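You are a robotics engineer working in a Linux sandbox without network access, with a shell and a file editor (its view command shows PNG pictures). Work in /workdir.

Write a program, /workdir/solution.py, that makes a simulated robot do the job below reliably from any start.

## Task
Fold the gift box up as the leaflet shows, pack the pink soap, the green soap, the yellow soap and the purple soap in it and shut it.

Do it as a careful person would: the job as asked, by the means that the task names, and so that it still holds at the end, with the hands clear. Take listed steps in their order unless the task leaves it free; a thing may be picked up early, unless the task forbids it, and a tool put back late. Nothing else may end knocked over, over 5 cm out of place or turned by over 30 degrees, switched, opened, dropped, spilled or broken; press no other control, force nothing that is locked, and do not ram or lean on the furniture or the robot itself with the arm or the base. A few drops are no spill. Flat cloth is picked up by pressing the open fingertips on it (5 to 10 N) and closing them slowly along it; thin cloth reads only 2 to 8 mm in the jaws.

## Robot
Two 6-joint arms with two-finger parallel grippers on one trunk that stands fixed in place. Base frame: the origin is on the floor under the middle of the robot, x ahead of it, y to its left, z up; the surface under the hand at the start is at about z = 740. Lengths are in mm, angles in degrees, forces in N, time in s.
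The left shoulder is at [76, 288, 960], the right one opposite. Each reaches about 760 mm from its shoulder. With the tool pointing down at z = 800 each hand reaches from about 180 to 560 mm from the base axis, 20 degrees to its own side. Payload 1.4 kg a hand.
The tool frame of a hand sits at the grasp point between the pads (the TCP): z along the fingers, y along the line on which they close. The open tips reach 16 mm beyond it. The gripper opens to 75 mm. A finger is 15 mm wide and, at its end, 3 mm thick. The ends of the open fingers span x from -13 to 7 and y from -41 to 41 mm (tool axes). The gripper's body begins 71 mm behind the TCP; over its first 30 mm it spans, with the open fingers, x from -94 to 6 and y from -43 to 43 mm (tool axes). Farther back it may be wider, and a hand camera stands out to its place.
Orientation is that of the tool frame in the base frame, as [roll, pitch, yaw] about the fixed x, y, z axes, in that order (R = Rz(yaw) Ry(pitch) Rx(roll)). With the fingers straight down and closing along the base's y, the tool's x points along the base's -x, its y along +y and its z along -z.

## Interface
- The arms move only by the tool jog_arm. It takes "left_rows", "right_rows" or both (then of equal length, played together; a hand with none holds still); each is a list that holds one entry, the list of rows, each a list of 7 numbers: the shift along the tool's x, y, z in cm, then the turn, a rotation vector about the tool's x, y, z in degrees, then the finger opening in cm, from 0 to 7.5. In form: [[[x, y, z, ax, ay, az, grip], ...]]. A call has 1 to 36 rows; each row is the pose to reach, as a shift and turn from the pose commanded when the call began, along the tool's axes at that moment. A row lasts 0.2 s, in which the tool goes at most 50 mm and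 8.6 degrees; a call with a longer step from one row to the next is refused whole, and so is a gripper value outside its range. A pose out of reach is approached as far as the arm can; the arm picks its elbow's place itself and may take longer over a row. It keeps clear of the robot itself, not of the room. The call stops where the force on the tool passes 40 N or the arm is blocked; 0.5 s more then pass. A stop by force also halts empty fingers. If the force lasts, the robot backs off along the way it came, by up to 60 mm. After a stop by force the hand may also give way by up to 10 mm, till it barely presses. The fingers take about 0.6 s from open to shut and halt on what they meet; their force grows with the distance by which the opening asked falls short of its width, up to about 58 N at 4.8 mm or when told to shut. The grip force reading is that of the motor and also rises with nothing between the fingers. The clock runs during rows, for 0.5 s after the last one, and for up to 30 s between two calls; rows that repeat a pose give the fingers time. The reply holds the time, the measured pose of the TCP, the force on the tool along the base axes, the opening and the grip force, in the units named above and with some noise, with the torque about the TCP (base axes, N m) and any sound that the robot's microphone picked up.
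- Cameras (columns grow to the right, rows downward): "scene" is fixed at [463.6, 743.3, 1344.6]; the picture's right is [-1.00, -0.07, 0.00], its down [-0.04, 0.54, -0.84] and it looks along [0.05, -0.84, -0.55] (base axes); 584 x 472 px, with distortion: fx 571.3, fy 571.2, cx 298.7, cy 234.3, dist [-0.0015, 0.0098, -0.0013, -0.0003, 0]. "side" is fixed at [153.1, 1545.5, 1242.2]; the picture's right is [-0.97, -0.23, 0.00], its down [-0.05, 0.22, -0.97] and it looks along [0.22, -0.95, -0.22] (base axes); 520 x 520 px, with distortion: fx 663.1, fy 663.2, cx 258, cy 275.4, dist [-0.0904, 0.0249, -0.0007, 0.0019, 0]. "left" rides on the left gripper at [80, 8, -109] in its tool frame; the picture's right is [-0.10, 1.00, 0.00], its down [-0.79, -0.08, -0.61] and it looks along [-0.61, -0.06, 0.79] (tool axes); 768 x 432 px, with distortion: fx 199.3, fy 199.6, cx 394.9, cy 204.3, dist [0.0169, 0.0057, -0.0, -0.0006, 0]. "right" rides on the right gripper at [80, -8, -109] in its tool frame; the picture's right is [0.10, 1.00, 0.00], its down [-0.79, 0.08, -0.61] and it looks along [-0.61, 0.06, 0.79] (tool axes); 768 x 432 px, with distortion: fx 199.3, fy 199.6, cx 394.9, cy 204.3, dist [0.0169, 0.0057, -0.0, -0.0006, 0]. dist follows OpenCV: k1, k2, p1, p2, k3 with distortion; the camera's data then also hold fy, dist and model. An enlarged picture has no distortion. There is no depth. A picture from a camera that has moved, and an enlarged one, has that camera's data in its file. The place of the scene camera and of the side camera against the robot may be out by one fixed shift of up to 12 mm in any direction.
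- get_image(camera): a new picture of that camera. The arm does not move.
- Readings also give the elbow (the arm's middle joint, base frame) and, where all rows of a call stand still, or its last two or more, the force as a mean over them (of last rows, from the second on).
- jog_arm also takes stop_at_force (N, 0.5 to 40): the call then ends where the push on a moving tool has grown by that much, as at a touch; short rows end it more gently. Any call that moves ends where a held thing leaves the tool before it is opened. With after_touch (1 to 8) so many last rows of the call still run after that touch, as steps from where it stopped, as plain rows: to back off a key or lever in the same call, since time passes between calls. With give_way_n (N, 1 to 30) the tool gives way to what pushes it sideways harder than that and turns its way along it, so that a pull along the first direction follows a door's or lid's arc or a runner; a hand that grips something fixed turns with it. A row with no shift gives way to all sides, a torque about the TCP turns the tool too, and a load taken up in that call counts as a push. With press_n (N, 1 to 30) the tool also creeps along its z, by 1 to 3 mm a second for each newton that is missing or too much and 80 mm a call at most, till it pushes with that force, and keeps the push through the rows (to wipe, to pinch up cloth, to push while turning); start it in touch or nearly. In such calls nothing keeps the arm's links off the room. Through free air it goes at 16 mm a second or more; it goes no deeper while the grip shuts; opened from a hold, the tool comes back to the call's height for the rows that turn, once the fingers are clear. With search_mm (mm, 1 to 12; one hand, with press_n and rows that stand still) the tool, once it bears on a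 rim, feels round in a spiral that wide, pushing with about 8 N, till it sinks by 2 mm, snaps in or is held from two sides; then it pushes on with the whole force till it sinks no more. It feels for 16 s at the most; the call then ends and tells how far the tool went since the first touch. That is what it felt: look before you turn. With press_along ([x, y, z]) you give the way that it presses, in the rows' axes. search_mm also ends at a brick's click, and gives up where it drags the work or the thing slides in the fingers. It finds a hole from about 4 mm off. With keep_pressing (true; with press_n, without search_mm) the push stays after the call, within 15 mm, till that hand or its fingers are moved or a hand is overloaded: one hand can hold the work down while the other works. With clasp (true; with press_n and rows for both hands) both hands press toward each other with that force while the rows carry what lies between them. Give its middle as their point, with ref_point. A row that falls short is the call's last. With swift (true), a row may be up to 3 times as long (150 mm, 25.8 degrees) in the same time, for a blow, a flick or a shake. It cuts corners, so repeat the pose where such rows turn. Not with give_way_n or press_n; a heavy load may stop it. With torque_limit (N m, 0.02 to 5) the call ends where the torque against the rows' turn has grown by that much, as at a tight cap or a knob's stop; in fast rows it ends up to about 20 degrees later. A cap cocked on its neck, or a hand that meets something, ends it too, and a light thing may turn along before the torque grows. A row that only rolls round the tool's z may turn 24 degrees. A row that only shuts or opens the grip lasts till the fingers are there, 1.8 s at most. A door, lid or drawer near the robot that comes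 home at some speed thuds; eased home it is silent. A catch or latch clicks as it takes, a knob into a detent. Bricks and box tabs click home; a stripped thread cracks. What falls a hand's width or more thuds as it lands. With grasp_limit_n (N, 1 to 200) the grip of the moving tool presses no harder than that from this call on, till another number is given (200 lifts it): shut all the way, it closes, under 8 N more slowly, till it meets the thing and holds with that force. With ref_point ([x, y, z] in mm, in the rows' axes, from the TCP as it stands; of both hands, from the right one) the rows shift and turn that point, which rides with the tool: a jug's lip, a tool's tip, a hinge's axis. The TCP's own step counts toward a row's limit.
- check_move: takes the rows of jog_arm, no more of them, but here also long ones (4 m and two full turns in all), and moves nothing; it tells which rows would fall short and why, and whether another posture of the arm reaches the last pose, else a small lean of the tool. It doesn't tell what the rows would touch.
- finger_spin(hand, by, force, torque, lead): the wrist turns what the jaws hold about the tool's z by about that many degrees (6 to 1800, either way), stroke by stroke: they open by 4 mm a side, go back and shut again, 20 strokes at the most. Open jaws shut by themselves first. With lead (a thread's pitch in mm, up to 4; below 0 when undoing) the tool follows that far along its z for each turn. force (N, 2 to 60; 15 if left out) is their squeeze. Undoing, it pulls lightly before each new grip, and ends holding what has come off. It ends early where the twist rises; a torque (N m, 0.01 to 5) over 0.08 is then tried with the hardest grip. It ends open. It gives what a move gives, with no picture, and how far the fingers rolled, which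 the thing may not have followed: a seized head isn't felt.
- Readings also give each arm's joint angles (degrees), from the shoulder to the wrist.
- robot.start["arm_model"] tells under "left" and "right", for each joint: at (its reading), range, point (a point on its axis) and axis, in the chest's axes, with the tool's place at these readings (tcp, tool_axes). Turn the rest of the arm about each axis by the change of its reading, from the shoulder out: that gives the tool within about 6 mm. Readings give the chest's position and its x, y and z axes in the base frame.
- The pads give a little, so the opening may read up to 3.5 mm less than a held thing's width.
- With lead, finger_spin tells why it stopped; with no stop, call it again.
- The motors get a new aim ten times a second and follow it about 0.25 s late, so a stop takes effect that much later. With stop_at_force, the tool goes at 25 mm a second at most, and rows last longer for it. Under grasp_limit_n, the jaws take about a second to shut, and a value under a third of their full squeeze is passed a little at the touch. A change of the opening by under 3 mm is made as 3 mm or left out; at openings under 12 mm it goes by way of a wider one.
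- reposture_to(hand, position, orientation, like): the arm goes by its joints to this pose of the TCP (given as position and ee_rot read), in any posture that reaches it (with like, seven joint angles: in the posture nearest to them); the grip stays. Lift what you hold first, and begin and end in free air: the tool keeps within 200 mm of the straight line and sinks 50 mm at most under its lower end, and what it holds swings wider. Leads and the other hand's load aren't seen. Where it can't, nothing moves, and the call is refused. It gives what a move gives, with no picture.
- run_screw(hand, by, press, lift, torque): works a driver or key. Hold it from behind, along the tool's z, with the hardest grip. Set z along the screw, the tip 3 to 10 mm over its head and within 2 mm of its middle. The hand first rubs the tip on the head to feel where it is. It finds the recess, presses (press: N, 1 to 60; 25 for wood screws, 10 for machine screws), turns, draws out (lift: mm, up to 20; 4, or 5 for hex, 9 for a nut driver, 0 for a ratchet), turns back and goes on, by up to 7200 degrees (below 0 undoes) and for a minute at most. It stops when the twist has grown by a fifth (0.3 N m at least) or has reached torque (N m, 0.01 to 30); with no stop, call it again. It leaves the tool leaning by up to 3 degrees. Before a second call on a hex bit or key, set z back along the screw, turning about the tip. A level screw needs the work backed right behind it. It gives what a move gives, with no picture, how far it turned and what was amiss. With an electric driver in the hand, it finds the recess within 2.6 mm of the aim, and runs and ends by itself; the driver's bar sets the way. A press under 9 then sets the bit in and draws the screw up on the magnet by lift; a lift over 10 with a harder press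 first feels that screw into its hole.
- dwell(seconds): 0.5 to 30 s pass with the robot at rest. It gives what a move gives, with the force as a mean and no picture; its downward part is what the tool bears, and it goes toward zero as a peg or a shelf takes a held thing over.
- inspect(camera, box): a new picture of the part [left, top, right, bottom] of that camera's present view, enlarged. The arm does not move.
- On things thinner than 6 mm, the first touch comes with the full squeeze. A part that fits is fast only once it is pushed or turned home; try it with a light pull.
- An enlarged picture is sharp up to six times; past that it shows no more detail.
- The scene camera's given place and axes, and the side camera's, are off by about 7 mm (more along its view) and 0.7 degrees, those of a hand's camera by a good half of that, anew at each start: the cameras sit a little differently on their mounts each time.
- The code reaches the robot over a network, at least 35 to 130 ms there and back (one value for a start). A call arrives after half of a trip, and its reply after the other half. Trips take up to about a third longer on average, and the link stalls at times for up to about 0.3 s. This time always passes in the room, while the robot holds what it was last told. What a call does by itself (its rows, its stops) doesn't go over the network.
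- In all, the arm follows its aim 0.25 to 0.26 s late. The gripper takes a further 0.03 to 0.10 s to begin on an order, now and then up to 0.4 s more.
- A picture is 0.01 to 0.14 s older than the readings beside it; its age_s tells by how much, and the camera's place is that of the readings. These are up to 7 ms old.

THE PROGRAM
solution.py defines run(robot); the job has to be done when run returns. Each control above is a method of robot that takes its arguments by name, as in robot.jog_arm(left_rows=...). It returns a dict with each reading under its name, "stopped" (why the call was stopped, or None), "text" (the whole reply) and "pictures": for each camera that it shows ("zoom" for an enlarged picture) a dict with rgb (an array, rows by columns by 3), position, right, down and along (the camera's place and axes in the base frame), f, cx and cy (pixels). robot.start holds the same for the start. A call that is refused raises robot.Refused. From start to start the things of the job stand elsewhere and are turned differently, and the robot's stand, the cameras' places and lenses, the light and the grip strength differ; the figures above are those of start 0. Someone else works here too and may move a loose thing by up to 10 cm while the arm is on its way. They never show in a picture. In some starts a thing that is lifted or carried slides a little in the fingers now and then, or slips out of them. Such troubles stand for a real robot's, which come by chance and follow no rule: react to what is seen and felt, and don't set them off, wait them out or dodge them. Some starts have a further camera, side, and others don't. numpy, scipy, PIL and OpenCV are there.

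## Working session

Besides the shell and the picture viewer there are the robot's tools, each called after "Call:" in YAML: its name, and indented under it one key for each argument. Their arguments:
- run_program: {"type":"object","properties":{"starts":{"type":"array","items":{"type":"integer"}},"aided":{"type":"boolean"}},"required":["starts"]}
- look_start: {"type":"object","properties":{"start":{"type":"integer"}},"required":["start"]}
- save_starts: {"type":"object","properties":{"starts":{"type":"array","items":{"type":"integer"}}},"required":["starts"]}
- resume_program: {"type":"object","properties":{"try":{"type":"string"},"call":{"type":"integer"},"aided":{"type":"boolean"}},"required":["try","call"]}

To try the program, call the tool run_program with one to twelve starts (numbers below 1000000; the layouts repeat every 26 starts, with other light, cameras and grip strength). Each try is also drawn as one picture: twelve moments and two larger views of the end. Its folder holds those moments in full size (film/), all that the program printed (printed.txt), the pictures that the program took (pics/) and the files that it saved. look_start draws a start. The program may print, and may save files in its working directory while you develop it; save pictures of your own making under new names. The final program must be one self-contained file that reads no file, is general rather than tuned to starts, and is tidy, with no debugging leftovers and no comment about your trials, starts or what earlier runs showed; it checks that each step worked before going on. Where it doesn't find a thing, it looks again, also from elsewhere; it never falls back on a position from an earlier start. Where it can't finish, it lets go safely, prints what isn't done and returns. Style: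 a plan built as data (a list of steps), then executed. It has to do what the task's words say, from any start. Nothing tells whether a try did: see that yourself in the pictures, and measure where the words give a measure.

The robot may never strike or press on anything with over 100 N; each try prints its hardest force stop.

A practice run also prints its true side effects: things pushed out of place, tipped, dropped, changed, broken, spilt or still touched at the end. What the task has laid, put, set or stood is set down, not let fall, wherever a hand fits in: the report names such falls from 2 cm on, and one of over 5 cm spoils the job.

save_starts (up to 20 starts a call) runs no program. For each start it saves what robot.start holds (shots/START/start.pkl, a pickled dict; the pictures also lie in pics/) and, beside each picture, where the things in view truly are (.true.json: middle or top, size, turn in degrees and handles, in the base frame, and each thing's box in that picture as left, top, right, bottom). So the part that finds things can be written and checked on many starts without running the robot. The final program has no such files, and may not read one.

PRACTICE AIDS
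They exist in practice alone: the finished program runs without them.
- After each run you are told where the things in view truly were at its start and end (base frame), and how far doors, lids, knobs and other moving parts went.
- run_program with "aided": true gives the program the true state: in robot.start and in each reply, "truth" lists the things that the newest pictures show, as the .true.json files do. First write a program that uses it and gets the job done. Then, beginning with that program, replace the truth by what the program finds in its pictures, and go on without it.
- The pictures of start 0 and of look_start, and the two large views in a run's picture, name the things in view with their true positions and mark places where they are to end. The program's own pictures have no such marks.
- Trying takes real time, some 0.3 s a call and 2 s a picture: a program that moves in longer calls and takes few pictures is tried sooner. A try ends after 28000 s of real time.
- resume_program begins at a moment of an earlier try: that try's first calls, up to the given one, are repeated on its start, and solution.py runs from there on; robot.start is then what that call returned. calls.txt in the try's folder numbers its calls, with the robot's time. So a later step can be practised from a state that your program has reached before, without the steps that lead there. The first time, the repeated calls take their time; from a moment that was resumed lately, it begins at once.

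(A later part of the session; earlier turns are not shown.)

```bash
cd /workdir; ls; ls dev tmp; cat mk.sh
```

```text
dev
lastz.sh
mk.sh
pics
runs
shots
solution.py
start0
tmp
tools_m.py
dev:
box.py
e1.py
e2.py
e3.py
e4.py
e5.py
e6.py
flatfit.py
kin.py
lib0.py
ops.py
tru.py

tmp:
a.png
b.png
cal.pkl
cal.py
cal2.py
fing.py
fr.py
geo.py
k.py
map.py
ortho.py
ortho_raw.png
pre.py
t.py
v.py
#!/bin/bash
# mk.sh eN [run mark]
cat dev/lib0.py dev/kin.py dev/box.py dev/tru.py dev/ops.py > solution.py
python3 - "$2" "$3" <<'PY'
import pickle,sys,glob
out='RES=None\n'
if sys.argv[1]:
    d=glob.glob('runs/'+sys.argv[1]+'*')[0];m=pickle.load(open(f'{d}/mark_{sys.argv[2]}.pkl','rb'))
    out='RES=pickle.loads(%r)\n'%pickle.dumps(m)
    L=[l.split() for l in open(d+'/calls.txt')]
    print(d,[l for l in L if abs(float(l[1])-m['clock'])<.25])
open('solution.py','a').write(out)
PY
cat dev/$1.py >> solution.py
```

```bash
cd /workdir; cat dev/lib0.py dev/kin.py dev/box.py
```

```text
import numpy as np, pickle, time
from scipy.spatial.transform import Rotation as Rot
np.set_printoptions(suppress=True,precision=1,linewidth=200)
def unit(v):
    v=np.asarray(v,float); return v/np.linalg.norm(v)
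def rv(v): return Rot.from_rotvec(np.asarray(v,float),degrees=True).as_matrix()
def logr(R): return Rot.from_matrix(R).as_rotvec(degrees=True)
def rpy(a): return Rot.from_euler('xyz',a,degrees=True).as_matrix()
def frame(z,x):
    z=unit(z);x=np.asarray(x,float);x=unit(x-z*(x@z));return np.stack([x,np.cross(z,x),z],1)
def proj(p,P):
    d=np.asarray(P,float)-p['position']
    z=d@p['along']
    return np.stack([p['cx']+p['f']*(d@p['right'])/z,p['cy']+p['f']*(d@p['down'])/z],-1)
class Rb:
    def __init__(s,robot):
        s.r=robot;s.hist=[];s.last=robot.start
        s.cmd={h:s.pose(h) for h in('left','right')}
        s.grip={h:s.last[h+'_finger_gap'] for h in('left','right')}
        s.grip={h:min(75,g) for h,g in s.grip.items()}
    def pose(s,h): return np.array(s.last[h+'_position'],float),rpy(s.last[h+'_ee_rot'])
    def rows(s,h,way,n_min=1,step=40,turn=7):
        p0,R0=s.cmd[h];p,R=p0,R0;out=[]
        for (q,Q,g) in way:
            w=logr(R.T@Q)
            n=max(n_min,int(np.ceil(max(np.linalg.norm(q-p)/step,np.linalg.norm(w)/turn))))
            for k in range(1,n+1):
                out.append((p+(q-p)*k/n,R@rv(w*k/n),g))
            p,R=q,Q
        return out
    def play(s,paths,**kw):
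        n=max(len(v) for v in paths.values())
        paths={h:v+[v[-1]]*(n-len(v)) for h,v in paths.items()}
        for i in range(0,n,36):
            args={}
            for h,v in paths.items():
                p0,R0=s.cmd[h]
                args[h+'_rows']=[[[*map(float,R0.T@(p-p0)/10),*map(float,logr(R0.T@R)),g/10] for p,R,g in v[i:i+36]]]
            s.last=s.r.jog_arm(**args,**kw)
            for ln in s.last['text'].split('\n'):
                if not ln.startswith(('clock','left_','right_','chest','left joints','right joints')): print('TEXT',ln)
            for h,v in paths.items():
                p,R,g=v[i:i+36][-1];s.cmd[h]=(p,R);s.grip[h]=g
            s.hist.append(({h:(s.cmd[h][0].copy(),s.cmd[h][1].copy()) for h in s.cmd},{k:v for k,v in s.last.items() if k!='pictures'}));pickle.dump(s.hist,open('hist.pkl','wb'))
            if s.last['stopped'] or 'out of reach' in s.last['text']:
                print('STOP',s.last['stopped'])
                for h in paths: s.cmd[h]=s.pose(h)
                break
        return s.last
    def go(s,h,p=None,R=None,g=None,step=40,turn=7,n=1,**kw):
        p=s.cmd[h][0] if p is None else np.array(p,float)
        R=s.cmd[h][1] if R is None else R
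        g=s.grip[h] if g is None else g
        return s.play({h:s.rows(h,[(p,R,g)],n,step,turn)},**kw)
    def show(s,h,tag=''):
        p,R=s.pose(h);c,C=s.cmd[h]
        print(tag,h[0],'cmd',c,'err',p-c,logr(R@C.T),'F',np.array(s.last[h+'_ft_force']),'gap',s.last[h+'_finger_gap'])
    def zoom(s,P,r,cam='scene'):
        p=s.r.start['pictures'].get(cam) if not hasattr(s,'cam_'+cam) else getattr(s,'cam_'+cam)
        if p is None:
            p=s.r.get_image(camera=cam)['pictures'][cam];setattr(s,'cam_'+cam,p)
        u=proj(p,P);k=p['f']*r/np.linalg.norm(np.array(P)-p['position'])
        H,W=p['rgb'].shape[:2]
        box=[int(max(0,u[0]-k*1.2)),int(max(0,u[1]-k)),int(min(W-1,u[0]+k*1.2)),int(min(H-1,u[1]+k))]
        out=s.r.inspect(camera=cam,box=box);s.truth=out.get('truth')
        return out['pictures']['zoom']
def angles(truth):
    return {t['name'][9:]:t['now'] for t in truth if 'now' in t and abs(t['now'])>0.5}
def boxpose(truth):
    for t in truth:
        if t['name']=='gift box': return t['centre'],t['yaw'],t['tilt']
_logf=open('log.txt','w')
def print(*a):
    _logf.write(' '.join(str(x) for x in a)+'\n');_logf.flush()
SIDE={'left':-1,'right':1}
LIMITS=np.array([[-148,173],[-88,118],[2,175],[-88,88],[2,178],[-118,118]],float)
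WRIST=np.array([-44.2,0,-166.1])
def chain(h,q):
    """Joint points, joint axes and the tool pose for six joint angles."""
    s=SIDE[h];base=np.array([60.,-300*s,960])
    yaw=np.radians(s*q[0]);er=np.array([np.cos(yaw),np.sin(yaw),0]);ez=np.array([0,0,1.]);en=np.cross(ez,er)
    d=lambda a:np.sin(np.radians(a))*er+np.cos(np.radians(a))*ez
    p2=base+20*er;p3=p2+264*d(q[1]);p4=p3+252.3*d(q[1]+q[2]-13.76)
    ph=q[1]+q[2]+q[3];w=p4+74.2*d(ph);a5=d(ph-90)
    z=rv(-s*(q[4]-90)*a5)@d(ph);x=rv(s*q[5]*z)@(-a5)
    R=np.stack([x,np.cross(z,x),z],1)
    return np.array([base,p2,p3,p4,w,w]),np.array([s*ez,en,en,en,-s*a5,s*z]),w-R@WRIST,R
def ik(h,p,R):
    """Elbow-up joint angles for a TCP pose, or None out of reach."""
    s=SIDE[h];w=p+R@WRIST-np.array([60.,-300*s,960])
    yaw=np.arctan2(w[1],w[0]);er=np.array([np.cos(yaw),np.sin(yaw),0]);ez=np.array([0,0,1.]);en=np.cross(ez,er)
    z=R[:,2];ph=np.arctan2(z@er,z[2])%(2*np.pi)
    beta=np.degrees(np.arcsin(np.clip(z@en,-1,1)))
    r=w@er-20-74.2*np.sin(ph);u=w[2]-74.2*np.cos(ph)
    c=(r*r+u*u-264**2-252.3**2)/(2*264*252.3)
    if abs(c)>1: return None
    e=np.arccos(c);q2=np.degrees(np.arctan2(r,u)-np.arctan2(252.3*np.sin(e),264+252.3*c));q3=np.degrees(e)+13.76
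    x0=np.cos(ph)*er-np.sin(ph)*ez
    g=np.degrees(np.arctan2(np.cross(x0,R[:,0])@z,x0@R[:,0]))
    return np.array([s*np.degrees(yaw),q2,q3,np.degrees(ph)-q2-q3,90-s*beta,s*g])
def margin(h,p,R):
    q=ik(h,p,R)
    if q is None: return -99.
    return min((q-LIMITS[:,0]).min(),(LIMITS[:,1]-q).min(),q[2]-25)
def jac(h,q,at=None):
    P,A,p,R=chain(h,q);at=p if at is None else at
    return np.vstack([np.cross(A,at-P).T/1000,A.T])
import cv2
from scipy.ndimage import map_coordinates
CARD=2.8
def _both(half): return half+[(-x,y) for x,y in half[::-1]]
def _flip(pts): return [(-x,y) for x,y in pts[::-1]]
_SIDE=[(86.5,-59),(134.7,-59),(134.7,59),(86.5,59)]
_FEAR=[(89.9,-59),(89.9,-118.7),(122.9,-118.7),(132.8,-98.7),(132.8,-59)]
_BEAR=[(132.8,59),(132.8,94.1),(122.9,113.8),(89.9,113.8),(89.9,59)]
_WING=[(82,116.4),(89.5,117.8),(97.9,123),(106.2,131.8),(114.2,144.1),(122.2,160.4),(122.2,201),(82,216.8)]
# name: (parent, a point of the crease, axis of the fold, outline in the flat blank)
PANELS={
 'base':(None,(0,0),(1,0),_both([(86.5,-61.6),(86.5,61.6)])),
 'front':('base',(0,-61.6),(-1,0),_both([(88.1,-110.3),(88.1,-66),(86.6,-61.6)])),
 'top':('front',(0,-109.7),(-1,0),_both([(83.7,-116.5),(84,-110.3)])),
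 'inner':('top',(0,-116.5),(-1,0),_both([(31,-163.5),(32.8,-166.5),(63.6,-166.5),(65.3,-163.5),(81,-163.5),(83.7,-116.5)])),
 'back':('base',(0,61.6),(1,0),_both([(86.6,61.6),(86.6,110.6)])),
 'lid':('back',(0,109.6),(1,0),_both([(83,110.6),(83,223.6)])),
 'flap':('lid',(0,222.6),(1,0),_both([(77.3,223.6),(65.7,262.9)])),
 'side+':('base',(86.5,0),(0,-1),_SIDE),'side-':('base',(-86.5,0),(0,1),_flip(_SIDE)),
 'fear+':('side+',(0,-58.3),(-1,0),_FEAR),'fear-':('side-',(0,-58.3),(-1,0),_flip(_FEAR)),
 'bear+':('side+',(0,58.1),(1,0),_BEAR),'bear-':('side-',(0,58.1),(1,0),_flip(_BEAR)),
 'wing+':('lid',(81.9,0),(0,-1),_WING),'wing-':('lid',(-81.9,0),(0,1),_flip(_WING))}
SLOTS=[[(29.3,-57.6),(29.3,-53.1),(66,-53.1),(66,-57.6)]];SLOTS.append(_flip(SLOTS[0]))
NAMES=list(PANELS)
def rot(v):
    return cv2.Rodrigues(np.radians(np.asarray(v,float)))[0]
def fold(angles):
    """Pose (R, t) of each panel in the box frame; a flat point has z = 0 in the card's middle."""
    out={}
    for n,(parent,at,axis,_) in PANELS.items():
        if parent is None: out[n]=(np.eye(3),np.array([0,0,CARD/2]));continue
        R=rot(np.array([*axis,0.])*angles.get(n,0.));c=np.array([*at,0.]);Rp,tp=out[parent]
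        out[n]=(Rp@R,tp+Rp@(c-R@c))
    return out
def inside(poly,P):
    poly=np.asarray(poly,float);a=poly;b=np.roll(poly,-1,0)
    x,y=P[...,0,None],P[...,1,None]
    with np.errstate(divide='ignore',invalid='ignore'):
        hit=((a[:,1]>y)!=(b[:,1]>y))&(x<a[:,0]+(y-a[:,1])*(b[:,0]-a[:,0])/(b[:,1]-a[:,1]))
    return hit.sum(-1)%2==1
def _samples(step=4.):
    rows=[]
    for k,n in enumerate(NAMES):
        for poly in [PANELS[n][3]]+(SLOTS if n=='base' else []):
            for a,b in zip(np.array(poly,float),np.roll(np.array(poly,float),-1,0)):
                L=np.linalg.norm(b-a);d=(b-a)/L;out=np.array([d[1],-d[0]])
                if L<4: continue
                m=max(1,int((L-3)/step))
                for s in (np.arange(m)+.5)/m:
                    p=a+d*(1.5+s*(L-3))
                    other=[j for j,o in enumerate(NAMES) if o!=n and inside(PANELS[o][3],p+out*.4)]
                    rows.append((k,*p,*out,other[0] if other else -1))
    return np.array(rows)
EDGES=_samples()
def project(pic,C):
    """Pixels of points given in the camera's own axes."""
    z=np.maximum(C[...,2],1e-3);x=C[...,0]/z;y=C[...,1]/z
    if 'dist' in pic:
        k1,k2,p1,p2,k3=pic['dist'];r=np.minimum(x*x+y*y,8);g=1+r*(k1+r*(k2+r*k3))
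        x,y=x*g+2*p1*x*y+p2*(r+2*x*x),y*g+p1*(r+2*y*y)+2*p2*x*y
    return np.stack([pic['cx']+pic['f']*x,pic['cy']+pic.get('fy',pic['f'])*y],-1)
def cam_pose(pic):
    u,_,v=np.linalg.svd(np.stack([pic['right'],pic['down'],pic['along']],1))
    return np.array(pic['position'],float),u@v
def hand_parts(gap):
    """Convex pieces of a hand in its tool frame."""
    parts=[]
    for s in(-1,1):
        prof=[(16,-6,2.5),(-14,-31,8),(-42,-56,17),(-62,-92,25),(-73,-94,25)]
        for a,b in zip(prof,prof[1:]):
            parts.append(np.array([(x,s*(gap/2+y),z) for z,x0,t in(a,b) for x in(x0,6.5) for y in(0,t)]))
    w=max(50,gap/2+25)
    parts.append(np.array([(x,y,z) for x in(-94,8) for y in(-w,w) for z in(-71,-95)]))
    parts.append(np.array([(-44+36*np.cos(a),36*np.sin(a),z) for a in np.arange(8)*np.pi/4 for z in(-95,-270)]))
    return parts
def hand_mask(pic,hands,grow):
    """Pixels covered by hands, given as (TCP, axes, gap) in the camera's own axes."""
    m=np.zeros(pic['rgb'].shape[:2],np.uint8)
    for p,R,gap in hands:
        for part in hand_parts(gap):
            C=part@R.T+p
            if (C[:,2]>8).sum()<3: continue
            C[:,2]=np.maximum(C[:,2],8)
            cv2.fillConvexPoly(m,cv2.convexHull(np.clip(project(pic,C),-3000,3000).astype(np.int32)),1)
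    return cv2.dilate(m,np.ones((2*grow+1,)*2,np.uint8))>0
def edge_points(poses,eye,sel=slice(None),sides=None):
    E=EDGES[sel];k=E[:,0].astype(int)
    R=np.array([poses[n][0] for n in NAMES])[k];t=np.array([poses[n][1] for n in NAMES])[k]
    mid=R[:,:,0]*E[:,1,None]+R[:,:,1]*E[:,2,None]+t
    if sides is None: sides=np.sign(((eye-mid)*R[:,:,2]).sum(1))
    out=R[:,:,0]*E[:,3,None]+R[:,:,1]*E[:,4,None]
    return mid+R[:,:,2]*(sides*CARD/2)[:,None],out,R[:,:,2],sides
def hidden(poses,eye,P,skip=None,clear=2.):
    h=np.zeros(len(P),bool);D=P-eye;L=np.linalg.norm(D,axis=1)
    for k,n in enumerate(NAMES):
        R,t=poses[n];e=R.T@(eye-t);d=D@R
        with np.errstate(divide='ignore',invalid='ignore'):
            s=(np.sign(e[2])*CARD/2-e[2])/d[:,2]
        c=(s>0)&(s*L<L-clear)
        if skip is not None: c&=skip!=k
        i=np.flatnonzero(c)
        if len(i): h[i]|=inside(PANELS[n][3],e[:2]+d[i,:2]*s[i,None])
    return h
```

```bash
cd /workdir; cat dev/tru.py dev/ops.py dev/e6.py; cat dev/flatfit.py
```

```text
OFF={'left':np.array([-0.25,1.14,-1.4,3.04,1.57,2.09]),'right':np.array([-0.18,0.18,-0.5,2.33,1.21,0.01])}
FLEX=np.array([0,0,-.1,.7,.6,0])
def grav(h,q):
    P,A,p,R=chain(h,q)
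    ms=[(1,(P[1]+P[2])/2,1.2),(2,(P[2]+P[3])/2,0.95),(3,P[3]*.3+P[4]*.7,0.45),(5,p+R@[-44,0,-110],0.9)]
    return np.array([sum(m*9.81*(np.cross(c-P[j],[0,0,-1])@A[j])/1000 for k,c,m in ms if k>=j) for j in range(6)])
class Rt(Rb):
    def fwd(s,h,p,R):
        q=ik(h,p,R);return chain(h,q+OFF[h]+FLEX*grav(h,q))[2:]
    def back(s,h,p,R):
        q=ik(h,p,R);return chain(h,q-OFF[h]-FLEX*grav(h,q))[2:]
    def true(s,h): return s.fwd(h,*s.pose(h))
    def tcmd(s,h): return s.fwd(h,*s.cmd[h])
    def path(s,h,pts,R=None,g=None,at=(0,0,16),**kw):
        """pts: places of the tool point `at`, or (place,R) or (place,R,g)"""
        R=s.tcmd(h)[1] if R is None else R;g=s.grip[h] if g is None else g;way=[]
        for e in pts:
            if isinstance(e,tuple):
                if len(e)>2: g=e[2]
                e,R=e[:2]
            p=np.array(e,float)-R@np.array(at,float)
            if margin(h,p,R)<1: print('MARGIN',h,p,ik(h,p,R))
            way.append((*s.back(h,p,R),g))
        return s.rows(h,way,**kw)
    def to(s,h,pts,R=None,g=None,at=(0,0,16),step=40,turn=7,**kw):
        if np.isscalar(pts[0]): pts=[pts]
        s.at=at;return s.play({h:s.path(h,pts,R,g,at,step=step,turn=turn)},**kw)
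    def st(s,tag,h='right'):
        T=s.last['truth'];p,R=s.true(h);c,C=s.tcmd(h)
        print(tag,h[0],'tip',p+R@s.at,'cmd',c+C@s.at,'F',np.array(s.last[h+'_ft_force']),'gap',s.last[h+'_finger_gap'],angles(T),boxpose(T))
    def ang(s,name): return [t['now'] for t in s.last['truth'] if t['name']=='gift box '+name][0]
def angles(truth):
    return ' '.join(''.join(w[0] for w in t['name'][9:].split())+'=%.1f'%t['now'] for t in sorted(truth,key=lambda t:t['name']) if 'now' in t and abs(t['now'])>1.3)
BAND=np.array([.15,.45,.5,.35,.2,.2])
def settle(s,h,tol=0.8,n=5):
    pt,Rt_=s.cmd[h];qt=ik(h,pt,Rt_);qc=qt.copy();log=[]
    for it in range(n):
        p,R=s.pose(h);q=ik(h,p,R);e=qt-q;err=np.linalg.norm(p+R@s.at-pt-Rt_@s.at);log.append(round(float(err),1))
        if err<tol and np.linalg.norm(logr(R@Rt_.T))<.4: break
        d=np.sign(e);lag=np.maximum((qc-q)*d,BAND*.8)
        qc=np.where(abs(e)>.04,qt+d*lag,qc)
        s.play({h:[(*chain(h,qc)[2:],s.grip[h])]*1})
    print('   settle',log,np.round(qc-qt,2).tolist())
Rt.settle=settle
TN={'front wall':'front','wall top':'top','inner wall':'inner','back wall':'back','lid':'lid','lid flap':'flap','right side':'side+','left side':'side-','right front ear':'fear+','left front ear':'fear-','right back ear':'bear+','left back ear':'bear-','right lid wing':'wing+','left lid wing':'wing-'}
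ZFIX={'left':0.,'right':3.}
UP=np.array([0,0,1.])
class Dev(Rt):
    def __init__(s,robot):
        Rb.__init__(s,robot);s.A={n:0. for n in NAMES};s.at=np.array([0,0,16.])
        if RES: s.cmd=RES['cmd'];s.A=RES['A'];s.grip=RES['grip']
        s.look()
    def fwd(s,h,p,R):
        p,R=Rt.fwd(s,h,p,R);return p+R[:,2]*ZFIX[h],R
    def back(s,h,p,R): return Rt.back(s,h,p-R[:,2]*ZFIX[h],R)
    def look(s,cam='scene'):
        s.r.get_image(camera=cam);s.last=s.r.dwell(seconds=.5);s.upd()
    def upd(s):
        for t in s.last['truth']:
            n=t['name'][9:]
            if n in TN: s.A[TN[n]]=t['now']
            if t['name']=='gift box': s.c=np.array([*t['centre'][:2],740.]);s.B=rot([0,0,t['yaw']]);s.tilt=t['tilt'];s.yaw=t['yaw']
    def st(s,tag,h='left'):
        s.upd();p,R=s.true(h);c,C=s.tcmd(h);f=lambda v:np.round(s.B.T@v,1).tolist()
        print(tag,h[0],'at',f(p+R@s.at-s.c),'lag',f(c+C@s.at-p-R@s.at),f(logr(C@R.T)),'g',s.last[h+'_finger_gap'],'|',' '.join('%s=%.0f'%(n,a) for n,a in s.A.items() if abs(a)>1.5),'|',s.c[:2],s.yaw,s.tilt)
    def mark(s,name):
        print('== MARK',name,s.last['clock']);pickle.dump(dict(cmd=s.cmd,A=s.A,grip=s.grip,clock=s.last['clock']),open(f'mark_{name}.pkl','wb'))
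    def W(s,way,flip):
        F=np.diag([flip,flip,1.]);return [(s.c+s.B@p,s.B@R@F,g) for p,R,g in way]
    def score(s,h,way,flip): return min(margin(h,p,R) for p,R,g in s.W(way,flip))
    def pick(s,h,way):
        sc={f:s.score(h,way,f) for f in(1,-1)};print('   flips',{k:round(float(v)) for k,v in sc.items()});s.flip=max(sc,key=sc.get);return s.flip
    def run(s,h,way,step=12,turn=5,flip=None,**kw):
        w=s.W(way,flip or s.flip)
        for p,R,g in w:
            if margin(h,p,R)<0: print('MARGIN',p,ik(h,p,R))
        return s.play({h:s.rows(h,[(*s.back(h,p,R),g) for p,R,g in w],step=step,turn=turn)},**kw)
    def travel(s,h,way,high=120,flip=None):
        p1,R1,g=s.W(way[:1],flip or s.flip)[0];p0,R0=s.tcmd(h);z=max(p0[2],p1[2],740+high)
        a=np.r_[p0[:2],z];b=np.r_[p1[:2],z];q0,q1=ik(h,a,R0),ik(h,b,R1)
        w=[(a,R0,s.grip[h])]+[(*chain(h,q0+(q1-q0)*k/8)[2:],g) for k in range(1,9)]+[(p1,R1,g)]
        s.play({h:s.rows(h,[(*s.back(h,p,R),g) for p,R,g in w])})
def hp(pt,z,y,g,at=(0,0,16)):
    z=unit(z);y=np.asarray(y,float);y=unit(y-z*(y@z));R=np.stack([np.cross(y,z),y,z],1)
    return np.asarray(pt,float)-R@np.asarray(at,float),R,g
def cs(a): return np.cos(np.radians(a)),np.sin(np.radians(a))
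def leanp(pt,out,a,g,side=0):
    """hand closing along `out`, top leaning inward by a; pt is the inner (side=-1), outer (+1) or middle fingertip"""
    c,s=cs(a);out=np.asarray(out,float);return hp(pt,out*s-UP*c,out*c+UP*s,g,(0,side*g/2,16))
def raise_(b,h,panel,pt,out,L,sq,press,lean):
    """pt: point of the crease on the table"""
    out=np.array(out,float);pt=np.array(pt,float);a0=b.A[panel];e=L*cs(a0)[0]+1.4*cs(a0)[1];g=74
    way=[leanp(pt+out*(e+7)+UP*25,out,-6,g,1)]
    b.pick(h,way+[leanp(pt,out,lean,g,-1)]);b.travel(h,way);b.run(h,way);b.settle(h,1.5,2)
    b.run(h,[leanp(pt+out*(e+7)-UP*4,out,-6,g,1)]);b.run(h,[leanp(pt+out*(e-7)-UP*3,out,-6,g,1)]);b.st('in',h)
    A=pt+out*(e-g)+UP*(3-press)
    b.run(h,[leanp(A,out,-1,g,-1)]);p,R,_=leanp(A,out,-1,g,-1)
    b.run(h,[(p,R,0)],grasp_limit_n=sq);b.st('squeeze',h);g=b.last[h+'_finger_gap']
    A=p+R@[0,-g/2,16];k=(g-(L+g-e)*.0)
    w=[]
    for a in np.linspace(0,lean,int(lean/5)+2)[1:]:
        d=g-e;ph=np.radians(a0)+np.radians(a)*(L+d)/L;gg=np.hypot(d+L*np.cos(ph),L*(np.sin(ph)-cs(a0)[1]))
        w.append(leanp(A,out,a,gg,-1)[:2]+(0,))
    b.run(h,w,step=20,turn=6);b.st('leaned',h)
    b.run(h,[leanp(A+UP*(press+5)+out*6,out,lean*.8,75,-1),leanp(A+UP*(press+55),out,0,75,-1)],grasp_limit_n=200,step=25);b.st('off',h)
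def held(b,panel,uv,dz,g,back=0,shift=0,**ang):
    R,t=fold({**b.A,**ang})[panel];z=R@[*dz,0];return hp(t+R@[*uv,shift]-z*back,z,R[:,2],g)
def crease_side(b,h,sg,target):
    n='side+' if sg>0 else 'side-';H=lambda a,g,r=24,**k:held(b,n,(sg*(86.5+r),0),(-sg,0),g,**k,**{n:a})
    a0=b.A[n];a1=float(np.clip(a0+15,75,90));sh=-(48*cs(a1-a0)[1])/2
    way=[H(a1,60,back=45,shift=sh)]
    b.pick(h,way+[H(target,0)]);b.travel(h,way);b.run(h,[H(a1,60,shift=sh)]);b.st('astride',h)
    b.run(h,[H(a1,g,shift=sh*g/60) for g in(48,36,24,12,0)],grasp_limit_n=30);b.run(h,[H(a1,0)]*2);b.st('gripped',h)
    b.run(h,[H(a,0) for a in np.linspace(a1,target,8)]);b.st('over',h)
    b.run(h,[H(a,0) for a in np.linspace(target,.66*(target-15),6)]);b.run(h,[H(.66*(target-15),30)],grasp_limit_n=200);b.run(h,[H(90,30,back=50)],step=25);b.st('off',h)
def run(robot):
    b=Dev(robot);h='left'
    for sg,n in((-1,'side-'),(1,'side+')):
        for k in range(5):
            a=b.A[n]
            if a>38: break
            raise_(b,h,n,(sg*86.5,0,0),(sg,0,0),48.2,*((14,45,20) if a<4 else (7,35,36)))
        else: return
        b.mark('up'+n)
        crease_side(b,h,sg,148)
        b.mark(n)
    b.look()
def pinkness(rgb):
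    f=cv2.GaussianBlur(rgb.astype(np.float32),(0,0),0.7)+6
    return np.log(f[...,0]/f[...,1])+0.5*np.minimum(0,np.log(f[...,2]/f[...,1]))
def flatfit(pic,eye,Rc,mask,ranges=(30,20,12,6,3,2)):
    """eye,Rc: camera in box frame"""
    poses=fold({});pk=pinkness(pic['rgb']);red=cv2.GaussianBlur(pic['rgb'][...,0].astype(np.float32),(0,0),0.6)
    H,W=pk.shape;cut=np.flatnonzero(EDGES[:,5]<0)
    for rg in ranges:
      for it in range(2):
        P,O,N,_=edge_points(poses,eye,cut);T=np.cross(N,O)
        f=lambda P,e=eye,R=Rc:project(pic,(P-e)@R)
        u=f(P);tg=f(P+T*.5)-u;nr=np.stack([tg[:,1],-tg[:,0]],1);nr/=np.linalg.norm(nr,axis=1)[:,None]+1e-9
        nr*=np.sign(((f(P+O*.5)-u)*nr).sum(1))[:,None]
        ok=(((P-eye)@Rc)[:,2]>20)&(u[:,0]>3)&(u[:,0]<W-4)&(u[:,1]>3)&(u[:,1]<H-4)
        if rg>6:
            far=np.ones(len(P),bool)
            for d in(5,10):
                for n in NAMES: far&=~inside(PANELS[n][3],(P+O*d)[:,:2])
            ok&=far
        i=np.flatnonzero(ok);s=np.arange(-rg-1,rg+1.01,.5)
        S=u[i,None]+nr[i,None]*s[:,None];xy=[S[...,1],S[...,0]]
        v=map_coordinates(pk if rg>6 else red,xy,order=1,mode='nearest');m=map_coordinates(mask.astype(np.uint8),xy,order=0,mode='constant',cval=1)>0
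        g=v[:,:-2]-v[:,2:]
        if rg<=6: g=g/v.max(1)[:,None]
        g[m[:,1:-1]]=0
        j=np.clip(g.argmax(1),1,g.shape[1]-2);a=np.arange(len(i));g0,g1,g2=g[a,j-1],g[a,j],g[a,j+1]
        off=s[1:-1][j]+.25*np.clip((g0-g2)/(g0-2*g1+g2-1e-9),-2,2)
        good=(g1>0.06)&(g0>0)&(g2>0)&~m[:,len(s)//2];i=i[good];tgt=u[i]+nr[i]*off[good,None]
        for k in range(3):
            res=lambda x:((f(P[i],eye+x[:3],rot(x[3:])@Rc)-tgt)*nr[i]).sum(1)
            r=res(np.zeros(6));J=np.stack([(res(e*.01)-r)/.01 for e in np.eye(6)],1)
            w=1/(1+(r/(rg/5))**2)**2
            x=-np.linalg.solve(J.T@(J*w[:,None])+np.eye(6)*1e-3*rg,J.T@(w*r));eye=eye+x[:3];Rc=rot(x[3:])@Rc
    return eye,Rc,dict(n=len(i),rms=np.sqrt((w*r*r).sum()/w.sum()),u=u[i],tgt=tgt,w=w,idx=cut[i],r=r,nr=nr[i])
```

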